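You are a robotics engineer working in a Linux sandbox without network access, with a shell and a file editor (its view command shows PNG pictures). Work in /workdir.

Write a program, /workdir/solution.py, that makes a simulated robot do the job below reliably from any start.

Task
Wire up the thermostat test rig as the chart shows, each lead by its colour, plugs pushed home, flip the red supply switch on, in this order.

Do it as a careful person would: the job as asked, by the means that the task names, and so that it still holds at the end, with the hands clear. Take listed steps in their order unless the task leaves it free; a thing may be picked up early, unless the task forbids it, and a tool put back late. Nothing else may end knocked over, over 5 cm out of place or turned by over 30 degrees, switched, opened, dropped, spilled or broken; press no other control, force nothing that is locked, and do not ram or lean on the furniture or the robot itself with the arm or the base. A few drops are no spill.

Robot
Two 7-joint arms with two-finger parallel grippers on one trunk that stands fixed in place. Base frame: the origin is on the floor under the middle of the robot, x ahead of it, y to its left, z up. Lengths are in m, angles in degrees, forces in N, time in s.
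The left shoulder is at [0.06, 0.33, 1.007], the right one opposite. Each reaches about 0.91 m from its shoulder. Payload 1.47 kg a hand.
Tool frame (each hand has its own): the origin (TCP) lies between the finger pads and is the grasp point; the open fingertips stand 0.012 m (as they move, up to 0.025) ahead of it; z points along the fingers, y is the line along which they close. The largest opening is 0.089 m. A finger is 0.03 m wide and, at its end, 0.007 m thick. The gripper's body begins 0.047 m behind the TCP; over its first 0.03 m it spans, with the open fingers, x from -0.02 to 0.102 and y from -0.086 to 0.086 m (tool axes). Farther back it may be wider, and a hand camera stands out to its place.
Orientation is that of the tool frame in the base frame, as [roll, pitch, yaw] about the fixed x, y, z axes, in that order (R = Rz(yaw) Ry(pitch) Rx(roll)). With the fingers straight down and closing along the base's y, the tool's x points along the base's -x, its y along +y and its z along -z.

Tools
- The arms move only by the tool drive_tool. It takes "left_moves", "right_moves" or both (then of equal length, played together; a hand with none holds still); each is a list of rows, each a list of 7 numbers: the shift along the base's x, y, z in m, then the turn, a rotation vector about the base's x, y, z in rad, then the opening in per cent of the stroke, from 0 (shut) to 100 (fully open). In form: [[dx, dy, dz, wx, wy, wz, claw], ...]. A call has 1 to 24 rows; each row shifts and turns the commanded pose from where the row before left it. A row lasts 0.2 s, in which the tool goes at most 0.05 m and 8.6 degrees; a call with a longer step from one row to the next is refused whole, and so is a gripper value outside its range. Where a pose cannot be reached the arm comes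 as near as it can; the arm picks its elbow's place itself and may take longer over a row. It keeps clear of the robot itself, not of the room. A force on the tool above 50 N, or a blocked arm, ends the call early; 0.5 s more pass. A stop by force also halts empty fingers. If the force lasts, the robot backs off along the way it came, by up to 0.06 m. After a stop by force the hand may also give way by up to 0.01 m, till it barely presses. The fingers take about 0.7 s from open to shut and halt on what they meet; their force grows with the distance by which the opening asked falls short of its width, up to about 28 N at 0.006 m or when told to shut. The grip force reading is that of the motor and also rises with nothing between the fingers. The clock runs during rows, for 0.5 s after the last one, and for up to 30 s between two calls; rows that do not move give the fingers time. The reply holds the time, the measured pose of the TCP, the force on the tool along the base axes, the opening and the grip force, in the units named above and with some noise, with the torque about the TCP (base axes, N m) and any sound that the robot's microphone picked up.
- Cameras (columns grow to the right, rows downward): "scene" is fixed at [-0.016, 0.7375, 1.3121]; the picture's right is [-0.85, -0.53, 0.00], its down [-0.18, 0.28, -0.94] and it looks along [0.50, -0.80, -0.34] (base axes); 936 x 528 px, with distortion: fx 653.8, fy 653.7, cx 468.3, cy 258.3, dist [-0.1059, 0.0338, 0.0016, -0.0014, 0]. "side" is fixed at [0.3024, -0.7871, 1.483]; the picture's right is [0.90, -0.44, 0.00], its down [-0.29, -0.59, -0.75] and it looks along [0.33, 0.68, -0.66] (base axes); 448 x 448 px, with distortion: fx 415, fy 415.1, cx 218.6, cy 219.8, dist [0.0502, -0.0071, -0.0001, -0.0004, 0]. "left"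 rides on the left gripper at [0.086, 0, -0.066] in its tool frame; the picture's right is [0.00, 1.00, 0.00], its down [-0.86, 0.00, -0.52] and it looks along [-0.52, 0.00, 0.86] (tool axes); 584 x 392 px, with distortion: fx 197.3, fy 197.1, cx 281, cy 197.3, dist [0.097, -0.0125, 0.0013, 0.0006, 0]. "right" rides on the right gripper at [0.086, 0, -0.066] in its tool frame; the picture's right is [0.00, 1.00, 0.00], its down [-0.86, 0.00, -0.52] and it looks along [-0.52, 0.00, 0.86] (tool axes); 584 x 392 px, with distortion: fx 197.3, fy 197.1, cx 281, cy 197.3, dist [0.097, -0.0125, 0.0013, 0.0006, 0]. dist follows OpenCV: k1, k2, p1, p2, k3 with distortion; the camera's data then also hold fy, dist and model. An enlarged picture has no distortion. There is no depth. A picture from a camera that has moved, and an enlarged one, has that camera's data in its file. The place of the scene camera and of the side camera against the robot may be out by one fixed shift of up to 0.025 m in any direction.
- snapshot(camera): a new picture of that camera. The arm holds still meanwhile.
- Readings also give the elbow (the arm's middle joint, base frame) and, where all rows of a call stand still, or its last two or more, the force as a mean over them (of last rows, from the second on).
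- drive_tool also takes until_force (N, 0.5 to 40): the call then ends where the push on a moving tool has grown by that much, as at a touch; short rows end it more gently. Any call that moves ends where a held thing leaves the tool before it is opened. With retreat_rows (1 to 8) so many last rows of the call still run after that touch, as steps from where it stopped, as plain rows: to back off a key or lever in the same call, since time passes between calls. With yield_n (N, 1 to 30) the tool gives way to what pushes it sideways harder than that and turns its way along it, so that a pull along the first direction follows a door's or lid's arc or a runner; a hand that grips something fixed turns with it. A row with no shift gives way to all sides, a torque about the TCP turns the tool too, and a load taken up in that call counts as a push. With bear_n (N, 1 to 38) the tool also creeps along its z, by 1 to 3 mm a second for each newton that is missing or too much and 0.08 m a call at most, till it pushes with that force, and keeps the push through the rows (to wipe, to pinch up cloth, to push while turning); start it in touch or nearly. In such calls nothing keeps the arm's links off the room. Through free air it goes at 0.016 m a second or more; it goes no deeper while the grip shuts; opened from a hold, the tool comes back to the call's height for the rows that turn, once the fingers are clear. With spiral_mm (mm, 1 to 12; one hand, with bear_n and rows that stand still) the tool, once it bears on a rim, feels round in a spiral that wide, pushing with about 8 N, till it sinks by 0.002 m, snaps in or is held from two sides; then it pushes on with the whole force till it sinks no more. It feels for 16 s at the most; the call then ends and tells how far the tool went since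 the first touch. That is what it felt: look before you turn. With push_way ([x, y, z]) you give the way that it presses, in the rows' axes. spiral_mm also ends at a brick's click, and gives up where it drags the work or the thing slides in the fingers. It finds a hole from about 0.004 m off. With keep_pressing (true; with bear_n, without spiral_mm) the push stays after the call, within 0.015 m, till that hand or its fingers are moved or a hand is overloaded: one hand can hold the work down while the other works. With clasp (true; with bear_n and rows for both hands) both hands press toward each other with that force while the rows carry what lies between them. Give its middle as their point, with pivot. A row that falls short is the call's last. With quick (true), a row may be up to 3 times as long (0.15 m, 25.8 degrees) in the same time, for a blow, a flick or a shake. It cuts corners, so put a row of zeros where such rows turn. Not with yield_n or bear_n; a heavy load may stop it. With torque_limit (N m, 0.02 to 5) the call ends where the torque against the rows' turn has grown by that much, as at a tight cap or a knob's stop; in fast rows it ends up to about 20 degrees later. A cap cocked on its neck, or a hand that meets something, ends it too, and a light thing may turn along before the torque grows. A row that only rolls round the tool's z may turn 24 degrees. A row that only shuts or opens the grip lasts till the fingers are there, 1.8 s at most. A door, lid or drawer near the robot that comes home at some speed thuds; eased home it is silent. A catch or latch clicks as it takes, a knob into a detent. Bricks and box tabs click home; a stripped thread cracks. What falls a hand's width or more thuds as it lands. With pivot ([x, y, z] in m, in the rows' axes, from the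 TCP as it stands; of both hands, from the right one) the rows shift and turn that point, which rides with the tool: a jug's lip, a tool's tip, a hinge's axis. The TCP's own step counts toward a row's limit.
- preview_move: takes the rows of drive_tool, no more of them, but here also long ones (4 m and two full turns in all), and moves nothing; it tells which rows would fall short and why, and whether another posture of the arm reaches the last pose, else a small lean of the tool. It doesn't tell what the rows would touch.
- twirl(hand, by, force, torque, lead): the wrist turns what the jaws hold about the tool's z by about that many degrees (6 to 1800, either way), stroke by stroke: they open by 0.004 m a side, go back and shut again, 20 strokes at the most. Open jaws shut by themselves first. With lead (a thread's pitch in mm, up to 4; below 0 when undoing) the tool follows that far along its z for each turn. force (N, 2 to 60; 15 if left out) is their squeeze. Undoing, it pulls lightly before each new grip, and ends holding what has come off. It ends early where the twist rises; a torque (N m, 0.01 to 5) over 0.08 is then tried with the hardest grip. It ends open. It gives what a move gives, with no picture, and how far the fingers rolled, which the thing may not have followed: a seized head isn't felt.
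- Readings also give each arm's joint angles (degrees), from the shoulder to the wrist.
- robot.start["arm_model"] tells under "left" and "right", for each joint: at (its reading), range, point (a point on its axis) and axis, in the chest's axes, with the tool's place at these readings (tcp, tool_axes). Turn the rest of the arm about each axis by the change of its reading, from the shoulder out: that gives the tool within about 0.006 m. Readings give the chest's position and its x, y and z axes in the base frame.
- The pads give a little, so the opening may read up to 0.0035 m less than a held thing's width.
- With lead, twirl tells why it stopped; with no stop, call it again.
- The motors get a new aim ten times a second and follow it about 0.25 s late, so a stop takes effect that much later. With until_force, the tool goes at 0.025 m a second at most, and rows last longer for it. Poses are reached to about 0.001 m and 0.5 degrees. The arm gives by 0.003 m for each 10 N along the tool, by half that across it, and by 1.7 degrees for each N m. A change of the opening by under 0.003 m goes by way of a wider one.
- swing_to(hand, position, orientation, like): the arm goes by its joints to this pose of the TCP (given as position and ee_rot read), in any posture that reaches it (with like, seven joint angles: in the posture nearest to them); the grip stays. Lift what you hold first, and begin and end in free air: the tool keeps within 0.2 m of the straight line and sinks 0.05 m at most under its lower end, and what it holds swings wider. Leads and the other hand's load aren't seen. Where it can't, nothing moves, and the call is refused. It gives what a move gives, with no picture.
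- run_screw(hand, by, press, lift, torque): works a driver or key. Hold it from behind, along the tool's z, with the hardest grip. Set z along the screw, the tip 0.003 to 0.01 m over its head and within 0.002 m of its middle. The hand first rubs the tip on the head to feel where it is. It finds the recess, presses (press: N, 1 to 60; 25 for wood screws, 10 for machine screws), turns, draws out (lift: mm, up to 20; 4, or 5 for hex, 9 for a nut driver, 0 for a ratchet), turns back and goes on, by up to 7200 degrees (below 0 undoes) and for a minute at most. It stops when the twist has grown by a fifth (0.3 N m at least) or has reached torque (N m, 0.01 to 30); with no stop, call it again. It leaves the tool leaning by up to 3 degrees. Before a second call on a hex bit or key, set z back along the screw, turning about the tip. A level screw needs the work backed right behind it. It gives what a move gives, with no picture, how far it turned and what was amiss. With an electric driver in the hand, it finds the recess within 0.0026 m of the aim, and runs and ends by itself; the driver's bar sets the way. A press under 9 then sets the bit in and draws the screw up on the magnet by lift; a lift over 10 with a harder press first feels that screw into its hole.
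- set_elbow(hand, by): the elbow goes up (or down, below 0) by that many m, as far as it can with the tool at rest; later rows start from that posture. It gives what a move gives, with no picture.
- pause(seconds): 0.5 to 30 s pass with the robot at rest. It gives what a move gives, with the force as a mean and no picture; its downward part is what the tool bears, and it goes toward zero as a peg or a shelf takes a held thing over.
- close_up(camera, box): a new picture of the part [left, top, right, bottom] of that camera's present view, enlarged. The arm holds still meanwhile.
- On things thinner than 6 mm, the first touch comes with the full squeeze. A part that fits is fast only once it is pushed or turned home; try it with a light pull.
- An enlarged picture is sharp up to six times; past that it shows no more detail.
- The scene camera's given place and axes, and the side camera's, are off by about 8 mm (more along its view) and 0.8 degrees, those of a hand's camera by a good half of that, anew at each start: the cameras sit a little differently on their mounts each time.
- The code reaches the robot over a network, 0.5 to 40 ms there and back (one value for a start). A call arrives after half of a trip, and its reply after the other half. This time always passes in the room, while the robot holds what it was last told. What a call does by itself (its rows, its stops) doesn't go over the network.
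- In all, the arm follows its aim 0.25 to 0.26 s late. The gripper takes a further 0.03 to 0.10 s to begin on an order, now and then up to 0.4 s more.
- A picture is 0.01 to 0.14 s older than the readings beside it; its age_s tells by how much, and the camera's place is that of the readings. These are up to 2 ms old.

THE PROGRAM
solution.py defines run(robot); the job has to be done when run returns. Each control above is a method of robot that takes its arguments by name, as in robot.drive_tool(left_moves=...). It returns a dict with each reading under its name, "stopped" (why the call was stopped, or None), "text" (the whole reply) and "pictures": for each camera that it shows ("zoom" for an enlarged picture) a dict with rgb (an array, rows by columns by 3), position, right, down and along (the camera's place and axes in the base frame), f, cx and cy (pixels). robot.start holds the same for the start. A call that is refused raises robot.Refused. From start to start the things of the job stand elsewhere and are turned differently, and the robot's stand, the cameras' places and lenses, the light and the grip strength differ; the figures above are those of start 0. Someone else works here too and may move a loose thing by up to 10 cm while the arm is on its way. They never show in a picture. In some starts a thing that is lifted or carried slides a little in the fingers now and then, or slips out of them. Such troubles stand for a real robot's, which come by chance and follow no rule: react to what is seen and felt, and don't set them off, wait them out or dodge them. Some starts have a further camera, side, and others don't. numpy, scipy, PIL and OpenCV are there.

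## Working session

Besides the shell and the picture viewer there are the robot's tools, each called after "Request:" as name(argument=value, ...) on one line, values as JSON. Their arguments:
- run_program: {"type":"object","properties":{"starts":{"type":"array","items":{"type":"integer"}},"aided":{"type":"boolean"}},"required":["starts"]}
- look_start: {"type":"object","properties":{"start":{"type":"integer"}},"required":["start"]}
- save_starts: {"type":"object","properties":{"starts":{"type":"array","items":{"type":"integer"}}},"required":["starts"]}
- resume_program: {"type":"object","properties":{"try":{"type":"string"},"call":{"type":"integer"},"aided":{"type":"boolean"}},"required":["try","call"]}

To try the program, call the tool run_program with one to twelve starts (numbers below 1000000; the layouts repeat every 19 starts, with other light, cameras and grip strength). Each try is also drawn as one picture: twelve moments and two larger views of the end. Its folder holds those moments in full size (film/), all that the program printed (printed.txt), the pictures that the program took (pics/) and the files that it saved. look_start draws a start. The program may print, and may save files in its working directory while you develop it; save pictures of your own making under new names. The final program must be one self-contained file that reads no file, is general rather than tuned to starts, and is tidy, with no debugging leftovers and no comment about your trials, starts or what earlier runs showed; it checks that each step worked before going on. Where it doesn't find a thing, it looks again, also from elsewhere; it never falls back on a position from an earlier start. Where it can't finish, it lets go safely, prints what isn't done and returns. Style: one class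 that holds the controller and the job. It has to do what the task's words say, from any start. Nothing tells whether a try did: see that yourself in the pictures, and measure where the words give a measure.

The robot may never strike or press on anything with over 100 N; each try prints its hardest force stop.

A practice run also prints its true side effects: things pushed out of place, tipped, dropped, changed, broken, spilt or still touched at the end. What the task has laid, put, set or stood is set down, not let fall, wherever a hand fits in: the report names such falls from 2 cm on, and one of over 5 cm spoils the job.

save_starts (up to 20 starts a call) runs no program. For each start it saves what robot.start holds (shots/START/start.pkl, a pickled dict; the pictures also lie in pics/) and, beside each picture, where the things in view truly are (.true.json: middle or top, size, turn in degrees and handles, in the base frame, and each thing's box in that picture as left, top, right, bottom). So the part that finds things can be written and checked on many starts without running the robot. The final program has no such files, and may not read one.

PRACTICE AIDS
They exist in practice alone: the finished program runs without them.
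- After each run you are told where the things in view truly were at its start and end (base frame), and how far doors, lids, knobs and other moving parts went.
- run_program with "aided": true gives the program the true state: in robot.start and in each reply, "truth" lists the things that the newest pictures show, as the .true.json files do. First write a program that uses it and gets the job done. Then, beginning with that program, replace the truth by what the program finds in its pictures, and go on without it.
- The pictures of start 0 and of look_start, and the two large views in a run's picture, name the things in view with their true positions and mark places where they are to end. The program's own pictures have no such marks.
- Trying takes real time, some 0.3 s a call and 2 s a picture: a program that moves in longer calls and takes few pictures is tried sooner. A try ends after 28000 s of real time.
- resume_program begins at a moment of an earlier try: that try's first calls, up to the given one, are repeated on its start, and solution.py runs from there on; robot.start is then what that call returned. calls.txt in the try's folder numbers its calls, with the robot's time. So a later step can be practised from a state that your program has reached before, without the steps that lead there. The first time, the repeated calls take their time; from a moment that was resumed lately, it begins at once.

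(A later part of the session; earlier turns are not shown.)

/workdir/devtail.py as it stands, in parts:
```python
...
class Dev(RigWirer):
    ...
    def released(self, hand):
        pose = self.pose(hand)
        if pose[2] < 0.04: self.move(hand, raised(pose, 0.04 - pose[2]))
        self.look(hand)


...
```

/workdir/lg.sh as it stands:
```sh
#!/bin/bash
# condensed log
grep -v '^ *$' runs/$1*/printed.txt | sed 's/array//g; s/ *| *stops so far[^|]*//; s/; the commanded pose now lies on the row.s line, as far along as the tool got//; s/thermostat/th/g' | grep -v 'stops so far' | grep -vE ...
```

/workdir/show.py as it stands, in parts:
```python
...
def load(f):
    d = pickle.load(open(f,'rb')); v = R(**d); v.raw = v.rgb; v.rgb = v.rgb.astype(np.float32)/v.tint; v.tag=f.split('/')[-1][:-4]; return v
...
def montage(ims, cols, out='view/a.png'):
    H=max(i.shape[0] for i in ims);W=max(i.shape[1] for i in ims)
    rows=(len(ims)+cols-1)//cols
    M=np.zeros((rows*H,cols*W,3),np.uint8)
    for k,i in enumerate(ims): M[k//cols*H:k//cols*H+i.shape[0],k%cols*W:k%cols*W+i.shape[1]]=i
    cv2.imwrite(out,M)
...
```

```bash
cd /workdir && grep -n '>>' runs/015_start37/printed.txt | grep -v 'snap\|click' | cut -c1-420; grep -n -i 'force stop\|stops so far' runs/015_*/printed.txt | cut -c1-260 | grep -v 'so far: 0' | head; X='mouth|chart|grips|plan to|check_hold|_seating|survey|_examine|closed True|push |is home|FORCE|cable shift|snare 0.0 |taking|rig|stops so'; for s in 30 33 35 37 38 40 49; do echo "== $s"; ./lg.sh 015_start$s "$X" 170; done;  echo == 52; ./lg.sh 015_start52 "$X" 170 | awk '/610.3/,0'
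```

```text
30:      >> 136.6 lower stopped in row 13 (left hand): FORCE; the commanded pose now lies on the row's line, as far along as the tool got
123:      >> 458.5 close_on stopped in row 8 (right hand): FORCE; the commanded pose now lies on the row's line, as far along as the tool got
138:      >> 500.7 set_gap stops so far: 1, the hardest at 50 N | stopped in row 3 (right hand): the force on the tool passed its limit at 50 N (the readings are from after the stop)
141:      >> 502.0 set_gap stops so far: 1, the hardest at 50 N
142:      >> 503.1 travel stops so far: 1, the hardest at 50 N
143:      >> 505.2 travel stops so far: 1, the hardest at 50 N
144:      >> 507.9 survey stops so far: 1, the hardest at 50 N
150:      >> 515.5 approach stops so far: 1, the hardest at 50 N
152:      >> 516.5 close_on stops so far: 1, the hardest at 50 N
153:      >> 517.2 settle stops so far: 1, the hardest at 50 N
154:      >> 518.0 settle stops so far: 1, the hardest at 50 N
155:      >> 518.7 settle stops so far: 1, the hardest at 50 N
156:      >> 521.4 close_on stops so far: 1, the hardest at 50 N | stopped in row 9 (right hand): FORCE; the commanded pose now lies on the row's line, as far along as the tool got
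157:      >> 522.9 set_gap stops so far: 1, the hardest at 50 N
159:      >> 527.7 lead_along stops so far: 1, the hardest at 50 N
161:      >> 530.2 lower stops so far: 1, the hardest at 50 N
162:      >> 531.5 set_gap stops so far: 1, the hardest at 50 N
163:      >> 533.3 let_go stops so far: 1, the hardest at 50 N
164:      >> 534.6 let_go stops so far: 1, the hardest at 50 N
165:      >> 535.5 released stops so far: 1, the hardest at 50 N
166:      >> 536.7 travel stops so far: 1, the hardest at 50 N
167:      >> 538.1 survey stops so far: 1, the hardest at 50 N
173:      >> 543.1 approach stops so far: 1, the hardest at 50 N
174:      >> 544.5 examine stops so far: 1, the hardest at 50 N
176:      >> 545.5 close_on stops so far: 1, the hardest at 50 N
177:      >> 548.0 close_on stops so far: 1, the hardest at 50 N | stopped in row 8 (right hand): FORCE; the commanded pose now lies on the row's line, as far along as the tool got
178:      >> 549.6 set_gap stops so far: 1, the hardest at 50 N
180:      >> 554.9 lead_along stops so far: 1, the hardest at 50 N
181:      >> 557.1 lead_along stops so far: 1, the hardest at 50 N
182:      >> 558.0 insert stops so far: 1, the hardest at 50 N
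183:      >> 558.8 settle stops so far: 1, the hardest at 50 N
184:      >> 559.5 settle stops so far: 1, the hardest at 50 N
185:      >> 560.2 settle stops so far: 1, the hardest at 50 N
188:      >> 561.4 insert stops so far: 1, the hardest at 50 N
191:      >> 566.6 set_gap stops so far: 1, the hardest at 50 N
192:      >> 568.0 let_go stops so far: 1, the hardest at 50 N
193:      >> 569.1 seating stops so far: 1, the hardest at 50 N
196:      >> 570.4 travel stops so far: 1, the hardest at 50 N
197:      >> 571.8 survey stops so far: 1, the hardest at 50 N
203:      >> 577.6 approach stops so far: 1, the hardest at 50 N
204:      >> 579.2 examine stops so far: 1, the hardest at 50 N
206:      >> 580.2 close_on stops so far: 1, the hardest at 50 N
207:      >> 581.0 settle stops so far: 1, the hardest at 50 N
208:      >> 581.7 settle stops so far: 1, the hardest at 50 N
209:      >> 582.4 settle stops so far: 1, the hardest at 50 N
210:      >> 585.0 close_on stops so far: 1, the hardest at 50 N | stopped in row 9 (right hand): FORCE; the commanded pose now lies on the row's line, as far along as the tool got
211:      >> 586.4 set_gap stops so far: 1, the hardest at 50 N
213:      >> 591.7 lead_along stops so far: 1, the hardest at 50 N
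214:      >> 595.1 lead_along stops so far: 1, the hardest at 50 N
215:      >> 596.0 insert stops so far: 1, the hardest at 50 N
216:      >> 596.8 settle stops so far: 1, the hardest at 50 N
217:      >> 597.5 settle stops so far: 1, the hardest at 50 N
218:      >> 598.2 settle stops so far: 1, the hardest at 50 N
221:      >> 599.3 insert stops so far: 1, the hardest at 50 N
224:      >> 604.5 set_gap stops so far: 1, the hardest at 50 N
225:      >> 605.8 let_go stops so far: 1, the hardest at 50 N
226:      >> 607.0 seating stops so far: 1, the hardest at 50 N
229:      >> 608.4 travel stops so far: 1, the hardest at 50 N
230:      >> 610.0 park stops so far: 1, the hardest at 50 N
231:      >> 611.7 inspect stops so far: 1, the hardest at 50 N
232:      >> 613.0 seating stops so far: 1, the hardest at 50 N
234:      >> 614.7 seating stops so far: 1, the hardest at 50 N
236:      >> 616.2 seating stops so far: 1, the hardest at 50 N
238:      >> 617.4 seating stops so far: 1, the hardest at 50 N
240:      >> 618.6 seating stops so far: 1, the hardest at 50 N
242:      >> 620.0 travel stops so far: 1, the hardest at 50 N
243:      >> 622.1 park stops so far: 1, the hardest at 50 N
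244:      >> 623.6 inspect stops so far: 1, the hardest at 50 N
245:      >> 624.9 seating stops so far: 1, the hardest at 50 N
247:      >> 626.0 seating stops so far: 1, the hardest at 50 N
249:      >> 627.3 seating stops so far: 1, the hardest at 50 N
251:      >> 628.6 seating stops so far: 1, the hardest at 50 N
253:      >> 630.0 seating stops so far: 1, the hardest at 50 N
255:      >> 631.4 travel stops so far: 1, the hardest at 50 N
256:      >> 633.0 park stops so far: 1, the hardest at 50 N
257:      >> 634.4 switch_on stops so far: 1, the hardest at 50 N
258:      >> 636.4 switch_on stops so far: 1, the hardest at 50 N
259:      >> 637.5 switch_on stops so far: 1, the hardest at 50 N
260:      >> 638.2 settle stops so far: 1, the hardest at 50 N
261:      >> 639.0 settle stops so far: 1, the hardest at 50 N
263:      >> 644.4 switch_on stops so far: 1, the hardest at 50 N
264:      >> 646.7 switch_on stops so far: 1, the hardest at 50 N
266:      >> 647.9 travel stops so far: 1, the hardest at 50 N
267:      >> 649.4 park stops so far: 1, the hardest at 50 N
runs/015_start37/printed.txt:138:      >> 500.7 set_gap stops so far: 1, the hardest at 50 N | stopped in row 3 (right hand): the force on the tool passed its limit at 50 N (the readings are from after the stop)
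runs/015_start37/printed.txt:141:      >> 502.0 set_gap stops so far: 1, the hardest at 50 N
runs/015_start37/printed.txt:142:      >> 503.1 travel stops so far: 1, the hardest at 50 N
runs/015_start37/printed.txt:143:      >> 505.2 travel stops so far: 1, the hardest at 50 N
runs/015_start37/printed.txt:144:      >> 507.9 survey stops so far: 1, the hardest at 50 N
runs/015_start37/printed.txt:150:      >> 515.5 approach stops so far: 1, the hardest at 50 N
runs/015_start37/printed.txt:152:      >> 516.5 close_on stops so far: 1, the hardest at 50 N
runs/015_start37/printed.txt:153:      >> 517.2 settle stops so far: 1, the hardest at 50 N
runs/015_start37/printed.txt:154:      >> 518.0 settle stops so far: 1, the hardest at 50 N
runs/015_start37/printed.txt:155:      >> 518.7 settle stops so far: 1, the hardest at 50 N
== 30
[ 119.3 s] laying the blue plug down for a new grip
    lower from [-81.8 -27.6  30.5] w 0.0133 F [0.2, 0.4, -0.2]
    end for th POWER snare 0.162 [] plug (([-129.4, -161.6]), 1.27, 0.96)
    draws 11 [(([-110.1,   44.4]), 96, ([-75., 265.])), (([-109.8,   24.4]), 81, ([-75. , 245.2]))]
[ 275.3 s] drawing the red lead into the open with the left hand
    lower from [-73.7 264.   19.4] w 0.0025 F [-0.7, 0.2, -0.1]
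      >> 600.3 switch_on heard: click
[ 602.9 s] the supply is switched on
RESULT home 10 switch True tries [1, 2, 1, 1, 2, 1, 1, 1, 1, 1] pics 95
== 33
    end for th POWER snare 0.102 [] plug (([-149.1, -143.4]), 1.38, 1.0)
    draws 16 [(([-148.1,   33.4]), 75, ([-75. , 205.5])), (([-146. ,   43.2]), 82, ([-75. , 205.5]))]
[ 275.4 s] drawing the red lead into the open with the left hand
    lower from [-75.  204.   20.5] w 0.0032 F [0.5, 0.0, -0.4]
[ 463.8 s] something lies under the fingers
    closed False width 0.0176 off [0.2 0.6 7.4] [-0.1 -0.1  0. ] F [0.3, 0.1, 1.8] grip 0.1
    draws 22 [(([-165.6,  105.6]), 53, ([-129.4,   86.6])), (([-177.9,   78.5]), 81, ([-129.4,   86.6]))]
[ 472.9 s] drawing the orange lead into the open with the left hand
    lower from [-128.7   86.3   20.9] w 0.0009 F [0.1, -0.7, -0.3]
[ 516.4 s] something lies under the fingers
    closed False width 0.0175 off [1.2 0.9 8.3] [ 0.3 -0.2  0.1] F [0.0, 0.5, 2.5] grip 0.1
    draws 18 [(([-157.2,   57.4]), 79, ([-165.6,   86.6])), (([-152.1,   77. ]), 68, ([-165.6,  106.4]))]
[ 535.5 s] drawing the orange lead into the open with the left hand
    lower from [-165.9   86.3   19.6] w 0.0034 F [-0.5, 0.0, -0.9]
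[ 621.0 s] the fingers shut on 0.0 mm, which is not a plug alone
[ 661.8 s] the blue plug is not where it was
    draws 26 [(([ -40.2, -314.4]), 131, ([-111.2, -270.3])), (([ -69. , -286.2]), 133, ([-147.5, -250.5]))]
    lower from [-148.5 -250.6   18.2] w 0.0034 F [0.5, 0.0, -0.5]
      >> 814.5 switch_on heard: click
[ 817.3 s] the supply is switched on
RESULT home 10 switch True tries [1, 1, 1, 1, 2, 1, 1, 5, 5, 1] pics 130
== 35
      >> 59.6 travel left hand out of reach, approached as far as the arm can: row 11 (row 11: the arm is stretched; short by 0.041 m and 6.0 degrees)
      >> 121.0 travel left hand out of reach, approached as far as the arm can: row 11 (row 11: the arm is stretched; short by 0.041 m and 6.0 degrees)
      >> 179.7 travel left hand out of reach, approached as far as the arm can: row 11 (row 11: the arm is stretched; short by 0.044 m and 6.0 degrees)
      >> 238.3 travel left hand out of reach, approached as far as the arm can: row 11 (row 11: the arm is stretched; short by 0.044 m and 6.0 degrees)
    end for th POWER snare 0.156 [] plug (([-135.9, -148.2]), 1.39, 1.0)
    draws 12 [(([-132.4,   39.7]), 86, ([-93.1, 245.2])), (([-134.5,   59.5]), 99, ([-93.1, 265. ]))]
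    lower from [-93.  246.2  19.8] w 0.0036 F [0.0, -0.4, -0.4]
      >> 367.6 travel left hand out of reach, approached as far as the arm can: row 11 (row 11: the arm is stretched; short by 0.042 m and 6.0 degrees)
    end for th PROBE snare 0.156 [] plug (([-225.8, -208.2]), 1.31, 0.88)
    draws 12 [(([-175.4,  -26.9]), 68, ([-111.2,  205.5])), (([-179.2,  -36.3]), 66, ([-111.2,  205.5]))]
    end for th PROBE snare 0.144 [] plug (([-225.3, -208.3]), 1.32, 0.96)
    draws 14 [(([-171.2,  -23.7]), 71, ([-93.1, 205.5])), (([-174.7,  -33.2]), 69, ([-93.1, 205.5]))]
[ 461.6 s] the lead is caught
    lower from [-165.6   69.3   20.9] w 0.0031 F [2.3, -0.9, -0.4]
    end for th PROBE snare 0.094 ['HEATER'] plug (([-235. , -122.5]), 1.3, 0.84)
[ 585.6 s] the blue plug has slid in the fingers
[ 585.6 s] laying the blue plug down for a new grip
    lower from [ -89.9 -223.3   33. ] w 0.0124 F [-0.1, -0.5, -0.6]
      >> 712.2 switch_on heard: click
[ 714.8 s] the supply is switched on
RESULT home 10 switch True tries [1, 1, 1, 1, 2, 1, 3, 1, 2, 1] pics 102
== 37
[ 118.9 s] laying the blue plug down for a new grip
    lower from [-87.4 -31.3  30.3] w 0.0129 F [-1.0, 0.4, 0.2]
    end for th POWER snare 0.062 [] plug (([-156.8, -150.4]), 1.39, 0.9)
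    draws 21 [(([-160.1,  -39.9]), 85, ([-129.4,  165.9])), (([-159.8,  -60.1]), 93, ([-129.4,  146. ]))]
[ 276.8 s] drawing the red lead into the open with the left hand
    lower from [-128.4  167.4   19.3] w 0.0027 F [-0.2, 0.2, -0.5]
[ 500.7 s] the fingers shut on 0.3 mm, which is not a plug alone
    draws 24 [(([ -67.5, -274.4]), 139, ([-129.4, -250.5])), (([ -53.1, -288.5]), 132, ([-111.2, -250.5]))]
    lower from [-130.6 -250.8   19.6] w 0.0038 F [-0.6, -0.6, -0.2]
      >> 642.5 switch_on heard: click
[ 646.7 s] the supply is switched on
RESULT home 10 switch True tries [1, 2, 1, 1, 2, 1, 1, 1, 3, 1] pics 102
== 38
      >> 57.3 travel left hand out of reach, approached as far as the arm can: row 11 (row 11: the arm is stretched; short by 0.043 m and 6.0 degrees)
      >> 118.6 travel left hand out of reach, approached as far as the arm can: row 10 (row 10: the arm is stretched; short by 0.003 m and 0.0 degrees)
      >> 178.2 travel left hand out of reach, approached as far as the arm can: row 11 (row 11: the arm is stretched; short by 0.043 m and 6.0 degrees)
      >> 236.9 travel left hand out of reach, approached as far as the arm can: row 11 (row 11: the arm is stretched; short by 0.044 m and 6.0 degrees)
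    end for th POWER snare 0.144 [] plug (([-160.2, -161.5]), 1.32, 0.95)
    draws 12 [(([-124.5,    8.3]), 66, ([-93.1, 225.3])), (([-117. ,   47.3]), 88, ([-75., 265.]))]
    lower from [-74.5 266.9  19. ] w 0.0027 F [-0.4, 0.0, 0.5]
      >> 362.0 travel left hand out of reach, approached as far as the arm can: row 11 (row 11: the arm is stretched; short by 0.044 m and 6.0 degrees)
[ 510.5 s] laying the blue plug down for a new grip
    lower from [ -90.4 -223.6   33.9] w 0.0136 F [0.3, 0.3, -0.5]
      >> 634.9 switch_on heard: click
[ 637.6 s] the supply is switched on
RESULT home 10 switch True tries [1, 1, 1, 1, 2, 1, 1, 1, 2, 1] pics 94
== 40
    end for th POWER snare 0.102 ['HEATER'] plug (([-163.5, -160.2]), 1.27, 0.97)
    end for th POWER snare 0.1 [] plug (([-169.2, -148.7]), 1.38, 0.89)
    draws 17 [(([-152.8,  -19.7]), 72, ([-111.2,  185.7])), (([-128.7,   35.3]), 81, ([-93.1, 245.2]))]
[ 309.0 s] drawing the red lead into the open with the left hand
    lower from [-112.6  183.8   20. ] w 0.0031 F [0.3, -0.1, -1.0]
    end for th PROBE snare 0.028 ['ALARM'] plug (([-230. , -218.9]), 1.33, 0.93)
[ 446.0 s] something lies under the fingers
    closed False width 0.0226 off [ 0.2 -0.3  9.5] [ 0.1 -0.3 -0. ] F [-0.3, 0.0, 0.1] grip 0.0
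    end for th PROBE snare 0.028 ['ALARM'] plug (([-231.7, -217.7]), 1.28, 0.92)
    draws 25 [(([-241.3, -165. ]), 126, ([-201.9,    7.2])), (([-235.4, -173.2]), 125, ([-201.9,    7.2]))]
    lower from [-201.6    8.9   19.8] w 0.003 F [0.5, -0.6, 0.2]
    end for th PROBE snare 0.176 ['ALARM'] plug (([-228.7, -212.7]), 1.37, 0.95)
    end for th PROBE snare 0.074 [] plug (([-215.2, -219.9]), 1.36, 0.94)
    draws 20 [(([-136.6,  -57. ]), 75, ([-129.4,  165.9])), (([-134.4,  -47.2]), 77, ([-129.4,  165.9]))]
[ 535.7 s] drawing the white lead into the open with the left hand
      >> 548.7 lead_along left hand out of reach, approached as far as the arm can: row 7 (row 7: joint 4 at its end (1 is at the shoulder); short by 0.006 m and 0.0 degr
      >> 549.6 lead_along left hand out of reach, approached as far as the arm can: row 2 (row 2: joint 4 at its end (1 is at the shoulder); short by 0.006 m and 0.0 degr
      >> 550.6 lead_along left hand out of reach, approached as far as the arm can: row 2 (row 2: joint 4 at its end (1 is at the shoulder); short by 0.007 m and 0.0 degr
    lower from [-139.6  -39.7    2.5] w 0.0028 F [0.1, 0.4, -0.5]
      >> 561.2 travel left hand out of reach, approached as far as the arm can: row 2 (row 2: the arm is stretched; short by 0.037 m and 0.0 degrees)
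    end for th PROBE snare 0.06 [] plug (([-199.2, -209.2]), 1.33, 0.92)
    draws 23 [(([-144.4,  -69.7]), 76, ([-201.9,  185.7])), (([-142.5,  -59.8]), 82, ([-147.5,  225.3]))]
[ 588.7 s] the lead is caught
    lower from [-187.5   65.5   18.6] w 0.0027 F [0.5, -0.5, -1.6]
    end for th PROBE snare 0.026 [] plug (([-116.8,  -86.3]), 1.19, 0.84)
    draws 24 [(([-147.9,  -45.8]), 130, ([-165.6,   86.6])), (([-154.2,  -37.9]), 131, ([-220. ,   86.6]))]
[ 608.7 s] drawing the white lead into the open with the left hand
    lower from [-164.7   87.    20.4] w 0.0028 F [0.3, 0.4, 0.1]
    end for FAN snare 0.106 [] plug (([ -24.4, -352.6]), 1.34, 0.86)
    draws 17 [(([-108. , -219.9]), 114, ([-165.6,  -32.4])), (([-112.7, -210.9]), 119, ([-165.6,  -32.4]))]
[ 703.7 s] the lead is caught
    lower from [-153.2 -114.1   19.6] w 0.003 F [0.6, 0.0, -0.4]
      >> 787.2 switch_on heard: click
[ 789.9 s] the supply is switched on
RESULT home 10 switch True tries [1, 1, 1, 1, 2, 1, 4, 1, 2, 3] pics 116
== 49
[ 117.2 s] laying the blue plug down for a new grip
    lower from [-78.3 -32.3  31.5] w 0.013 F [0.3, 0.6, 0.0]
    end for th POWER snare 0.156 [] plug (([-129.8, -161.3]), 1.3, 1.0)
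    draws 11 [(([-113.1,   48.5]), 95, ([-75., 265.])), (([-112.3,   28.5]), 86, ([-75. , 245.2]))]
[ 273.7 s] drawing the red lead into the open with the left hand
    lower from [-73.3 267.   18.6] w 0.0029 F [-0.1, -0.4, -0.6]
      >> 613.2 switch_on heard: click
[ 616.0 s] the supply is switched on
RESULT home 10 switch True tries [1, 2, 1, 1, 2, 1, 1, 1, 1, 1] pics 94
== 52
[ 610.3 s] drawing the red lead into the open with the left hand
    lower from [-75.6 206.   20.1] w 0.0033 F [0.0, -1.4, -0.3]
    draws 8 [(([-32. ,   7.3]), 117, ([-220. ,  205.5])), (([-64.1,  45.2]), 144, ([-129.4,  -12.6]))]
[ 858.6 s] something lies under the fingers
    closed False width 0.0169 off [ 2.8  1.6 10.4] [0.2 0.4 0.3] F [-0.2, -0.8, 3.6] grip 0.1
    draws 5 [(([-32.3,  34.7]), 134, ([-111.2,  -12.6])), (([-48.1,  47.2]), 147, ([-111.2,  -12.6]))]
[ 895.3 s] something lies under the fingers
    closed False width 0.0165 off [ 0.7  0.2 12.7] [0.  0.4 0.3] F [-0.5, -0.4, 2.3] grip 0.1
    end for th COOL snare 0.136 [] plug (([-108.2,  139.4]), 1.24, 0.87)
    draws 14 [(([-96.8, -23.7]), -110, ([-183.8, -171.2])), (([-93.8, -14. ]), -110, ([-183.8, -191. ]))]
    end for th COOL snare 0.128 [] plug (([-93.3, 145. ]), 1.24, 0.85)
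    draws 14 [(([-111. ,  -26.7]), -102, ([-183.8, -191. ])), (([-108.9,  -16.8]), -104, ([-183.8, -191. ]))]
    lower from [-181.9 -191.1   18.9] w 0.0032 F [0.0, 0.5, -0.8]
[1060.3 s] something lies under the fingers
    closed False width 0.0223 off [ 1.8  0.1 10.6] [-0.1  0.1 -0.2] F [0.0, -0.9, 3.4] grip 0.1
    draws 23 [(([-151.5,  -41.8]), -136, ([-165.6,  -72.1])), (([-175.1,  -74.3]), -121, ([-183.8, -111.7]))]
    lower from [-167.   -71.6   20.2] w 0.0035 F [-0.8, 0.0, -0.9]
[1157.6 s] pressing the plug in PROBE home
[1186.5 s] pressing the plug in PROBE home
      >> 1237.0 switch_on heard: click
[1239.8 s] the supply is switched on
RESULT home 10 switch True tries [3, 13, 5, 1, 2, 2, 1, 1, 5, 1] pics 197
```

```bash
cd /workdir && sed -n 129,149p runs/015_start37/printed.txt | cut -c1-300; ./lg.sh 015_start33 'mouth|chart' 220 | awk '/is home in HEATER/,/is home in FAN/' | cut -c1-220; python3 show.py 015_start37 'examine' 2 0.8 72 80; cp view/a.png view/b.png; python3 - <<'EOF'
import glob, cv2
from show import *
ims=[]
for f in sorted(glob.glob('runs/015_*/v*released.pkl')):
    v=load(f); im=np.ascontiguousarray(v.raw[150:350,180:390,::-1]); cv2.putText(im,f[14:16]+' '+v.tag[:4],(2,12),0,0.4,(0,255,255),1); ims.append(im)
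montage(ims,7)
EOF
```

```text
     v071_seating orange at [ -14.6 -136.8   -0. ] shift [ 0.4  0.2 -0. ] turn [-1.2  0.1 -0.2] rise -0.1 sup 1.00 1.00
[ 481.0 s] the orange plug is home in HEATER
  survey v072 t=484.5 try 0: r L438 ; o L438 ; g L444 (-183,-307,-66); b L438 (-21,-326,-47); w L438 
    end for FAN snare 0.0 [] plug (array([ -20.6, -325.6]), 1.37, 1.0)
    grips 4 least hindrance 0.0
    plan to [ -40. -220.    0.] None
    plan to [ -82.  -222.   -39.9] ('right', {'pitch': 5.0, 'gap': 0.018, 'lift': 0.001, 'lean': 24.0, 'nose': 0.004, 'hold': 0.206, 'hindrance': 0.0, 'firm': 0.0, 'cost': 3.407}, 'yaw', -47)
[ 484.5 s] taking the blue plug for FAN with the right hand
     v075_examine blue at [ -19.  -326.4  -41.5] shift [ 1.7  0.7 -1.5] turn [ 2.4 -0.7  0.2] rise -1.6 sup 0.84 0.97
      >> 500.7 set_gap stops so far: 1, the hardest at 50 N | stopped in row 3 (right hand): the force on the tool passed its limit at 50 N (the readings are from after the stop)
    closed True width 0.0003 off [-1.  -3.3  2.7] [-0.5 -0.2  0. ] F [-0.1, 0.2, 0.0] grip 22.6
[ 500.7 s] the fingers shut on 0.3 mm, which is not a plug alone
      >> 502.0 set_gap stops so far: 1, the hardest at 50 N
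      >> 503.1 travel stops so far: 1, the hardest at 50 N
      >> 505.2 travel stops so far: 1, the hardest at 50 N
      >> 507.9 survey stops so far: 1, the hardest at 50 N
  survey v076 t=507.9 try 1: r L414 ; o L420 ; g L432 (-183,-308,-70); b L420 (-20,-327,-53); w L420 
    end for FAN snare 0.0 [] plug (array([ -19.8, -326.9]), 1.39, 0.95)
    grips 1 least hindrance 0.0
    draws 24 [(array([ -67.5, -274.4]), 139, array([-129.4, -250.5])), (array([ -53.1, -288.5]), 132, array([-111.2, -250.5]))]
[ 507.9 s] drawing the blue lead into the open with the right hand
[ 604.3 s] the orange plug is home in HEATER
  survey v088 t=607.8 try 0: r L402 ; o L354 ; g L444 (-251,-336,-85); b L432 (-9,-348,-49); w L438 
    end for FAN snare 0.0 [] plug (([  -9.4, -347.9]), 1.19, 0.95)
    grips 2 least hindrance 0.0
    plan to [ -40. -220.    0.] None
    plan to [ -82.  -222.   -39.9] ('right', {'pitch': 5.0, 'gap': 0.018, 'lift': 0.001, 'lean': 24.0, 'nose': 0.004, 'hold': 0.228, 'hindrance': 0.0, 'firm': 0.0, 'cost': 3.273}, 'yaw', -49)
[ 607.8 s] taking the blue plug for FAN with the right hand
     v091_examine blue at [  -5.4 -349.3  -41.9] shift [ 3.7  2.1 -2.1] turn [ 5.4 -0.2  3.1] rise 0.4 sup 0.64 0.90
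    closed True width 0.0 off [-0.6 -2.3  3.6] [0.2 0.1 0. ] F [-2.5, -2.4, 4.6] grip 15.5
[ 621.0 s] the fingers shut on 0.0 mm, which is not a plug alone
  survey v092 t=628.2 try 1: r L390 ; o L348 ; g L432 (-252,-335,-88); b L414 (-8,-346,-54); w L414 
    end for FAN snare 0.0 [] plug (([  -8.2, -345.8]), 1.13, 0.71)
    grips 0 least hindrance None
[ 628.2 s] sliding the blue plug away from the rig with the right hand
     v095_examine blue at [  -4.6 -349.9  -40. ] shift [ 5.5  0.5 -0.1] turn [-2.9  1.8  3.9] rise -2.6 sup 0.68 0.77
      >> 646.1 sweep stopped in row 12 (right hand): FORCE
  survey v096 t=654.9 try 2: r L402 ; o L360 ; g L450 (-251,-335,-85); b L438 (-10,-350,-45); w L450 
    end for FAN snare 0.0 [] plug (([ -10. , -349.6]), 1.19, 0.95)
    grips 3 least hindrance 0.0
    plan to [ -40. -220.    0.] None
    plan to [ -82.  -222.   -39.9] ('right', {'pitch': 5.0, 'gap': 0.018, 'lift': 0.001, 'lean': 21.0, 'nose': 0.004, 'hold': 0.283, 'hindrance': 0.0, 'firm': 0.0, 'cost': 2.85}, 'yaw', -45)
[ 654.9 s] taking the blue plug for FAN with the right hand
     v099_examine blue at [  -8.1 -350.8  -40.2] shift [ 2.2  0.4 -0.3] turn [-0.1  2.4 -2. ] rise -2.7 sup 0.30 0.56
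[ 661.8 s] the blue plug is not where it was
     v102_seating white at [-14.7 132.1   0. ] shift [0.3 0.1 0. ] turn [0.1 0.  0.1] rise -0.0 sup 1.00 1.00
     v103_seating orange at [-14.4   0.2  -0. ] shift [ 0.6  0.2 -0. ] turn [ 2.5  0.  -0.6] rise -0.1 sup 1.00 1.00
     v104_seating red at [-14.7  66.1  -0. ] shift [ 0.3  0.1 -0. ] turn [-0.7  0.1 -0.1] rise -0.1 sup 1.00 1.00
     v105_seating white at [-15.3  32.9   0. ] shift [-0.3 -0.1  0. ] turn [-0.4  0.1  0. ] rise -0.1 sup 1.00 1.00
  survey v104 t=675.6 try 3: r L402 ; o L360 ; g L444 (-252,-335,-87); b L432 (-10,-350,-50); w L438 
    end for FAN snare 0.0 [] plug (([  -9.8, -350.1]), 1.19, 0.97)
    grips 2 least hindrance 0.0
    draws 26 [(([ -40.2, -314.4]), 131, ([-111.2, -270.3])), (([ -69. , -286.2]), 133, ([-147.5, -250.5]))]
[ 675.6 s] drawing the blue lead into the open with the right hand
    cable shift [0. 0.]
    closed True width 0.0034 off [-1.  -1.3 -0.1] [0.1 0.1 0.3] F [0.3, 0.6, -0.1] grip 21.1
    lower from [-148.5 -250.6   18.2] w 0.0034 F [0.5, 0.0, -0.5]
  survey v108 t=702.3 try 4: r L390 ; o L354 ; g L444 (-252,-334,-85); b L438 (-92,-317,-52); w L438 
    end for FAN snare 0.0 [] plug (([ -92.2, -317.3]), 1.38, 1.0)
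    grips 14 least hindrance 0.0
    plan to [ -40. -220.    0.] ('right', {'pitch': 5.0, 'gap': 0.023, 'lift': 0.001, 'lean': 0.0, 'nose': 0.004, 'hold': 0.689, 'hindrance': 0.0, 'firm': 1.0, 'cost': 0.12}, 'yaw', -52)
[ 702.3 s] taking the blue plug for FAN with the right hand
     v111_examine blue at [ -91.3 -319.4  -40.7] shift [ 2.2 -0.6 -0.6] turn [-2.4  0.1  0.2] rise -1.7 sup 1.00 1.00
    closed True width 0.012 off [-0.9 -1.1  1.1] [-0.3  0.  -0.3] F [-0.3, -0.1, 0.2] grip 20.8
     v112_check_hold blue at [ -39.8 -219.8   -0.4] shift [ 0.7 -0.2 -0.4] turn [ 0.9 -1.1 -0.1] rise 1.0 sup 0.76 1.00
      >> 729.2 push heard: snap | stopped in row 18 (right hand): FORCE
    push True went [14.   0.  -0.9] F [-0.7, 0.7, -0.5] w 0.012 j [ -22.   34.   21.  102.  -17.   41. -172.]
     v113_seating blue at [ -14.6 -220.1   -0. ] shift [ 0.4 -0.1 -0. ] turn [-0.1  0.   0.4] rise -0.0 sup 1.00 1.00
[ 732.9 s] the blue plug is home in FAN
2 (313, 467, 3)
```

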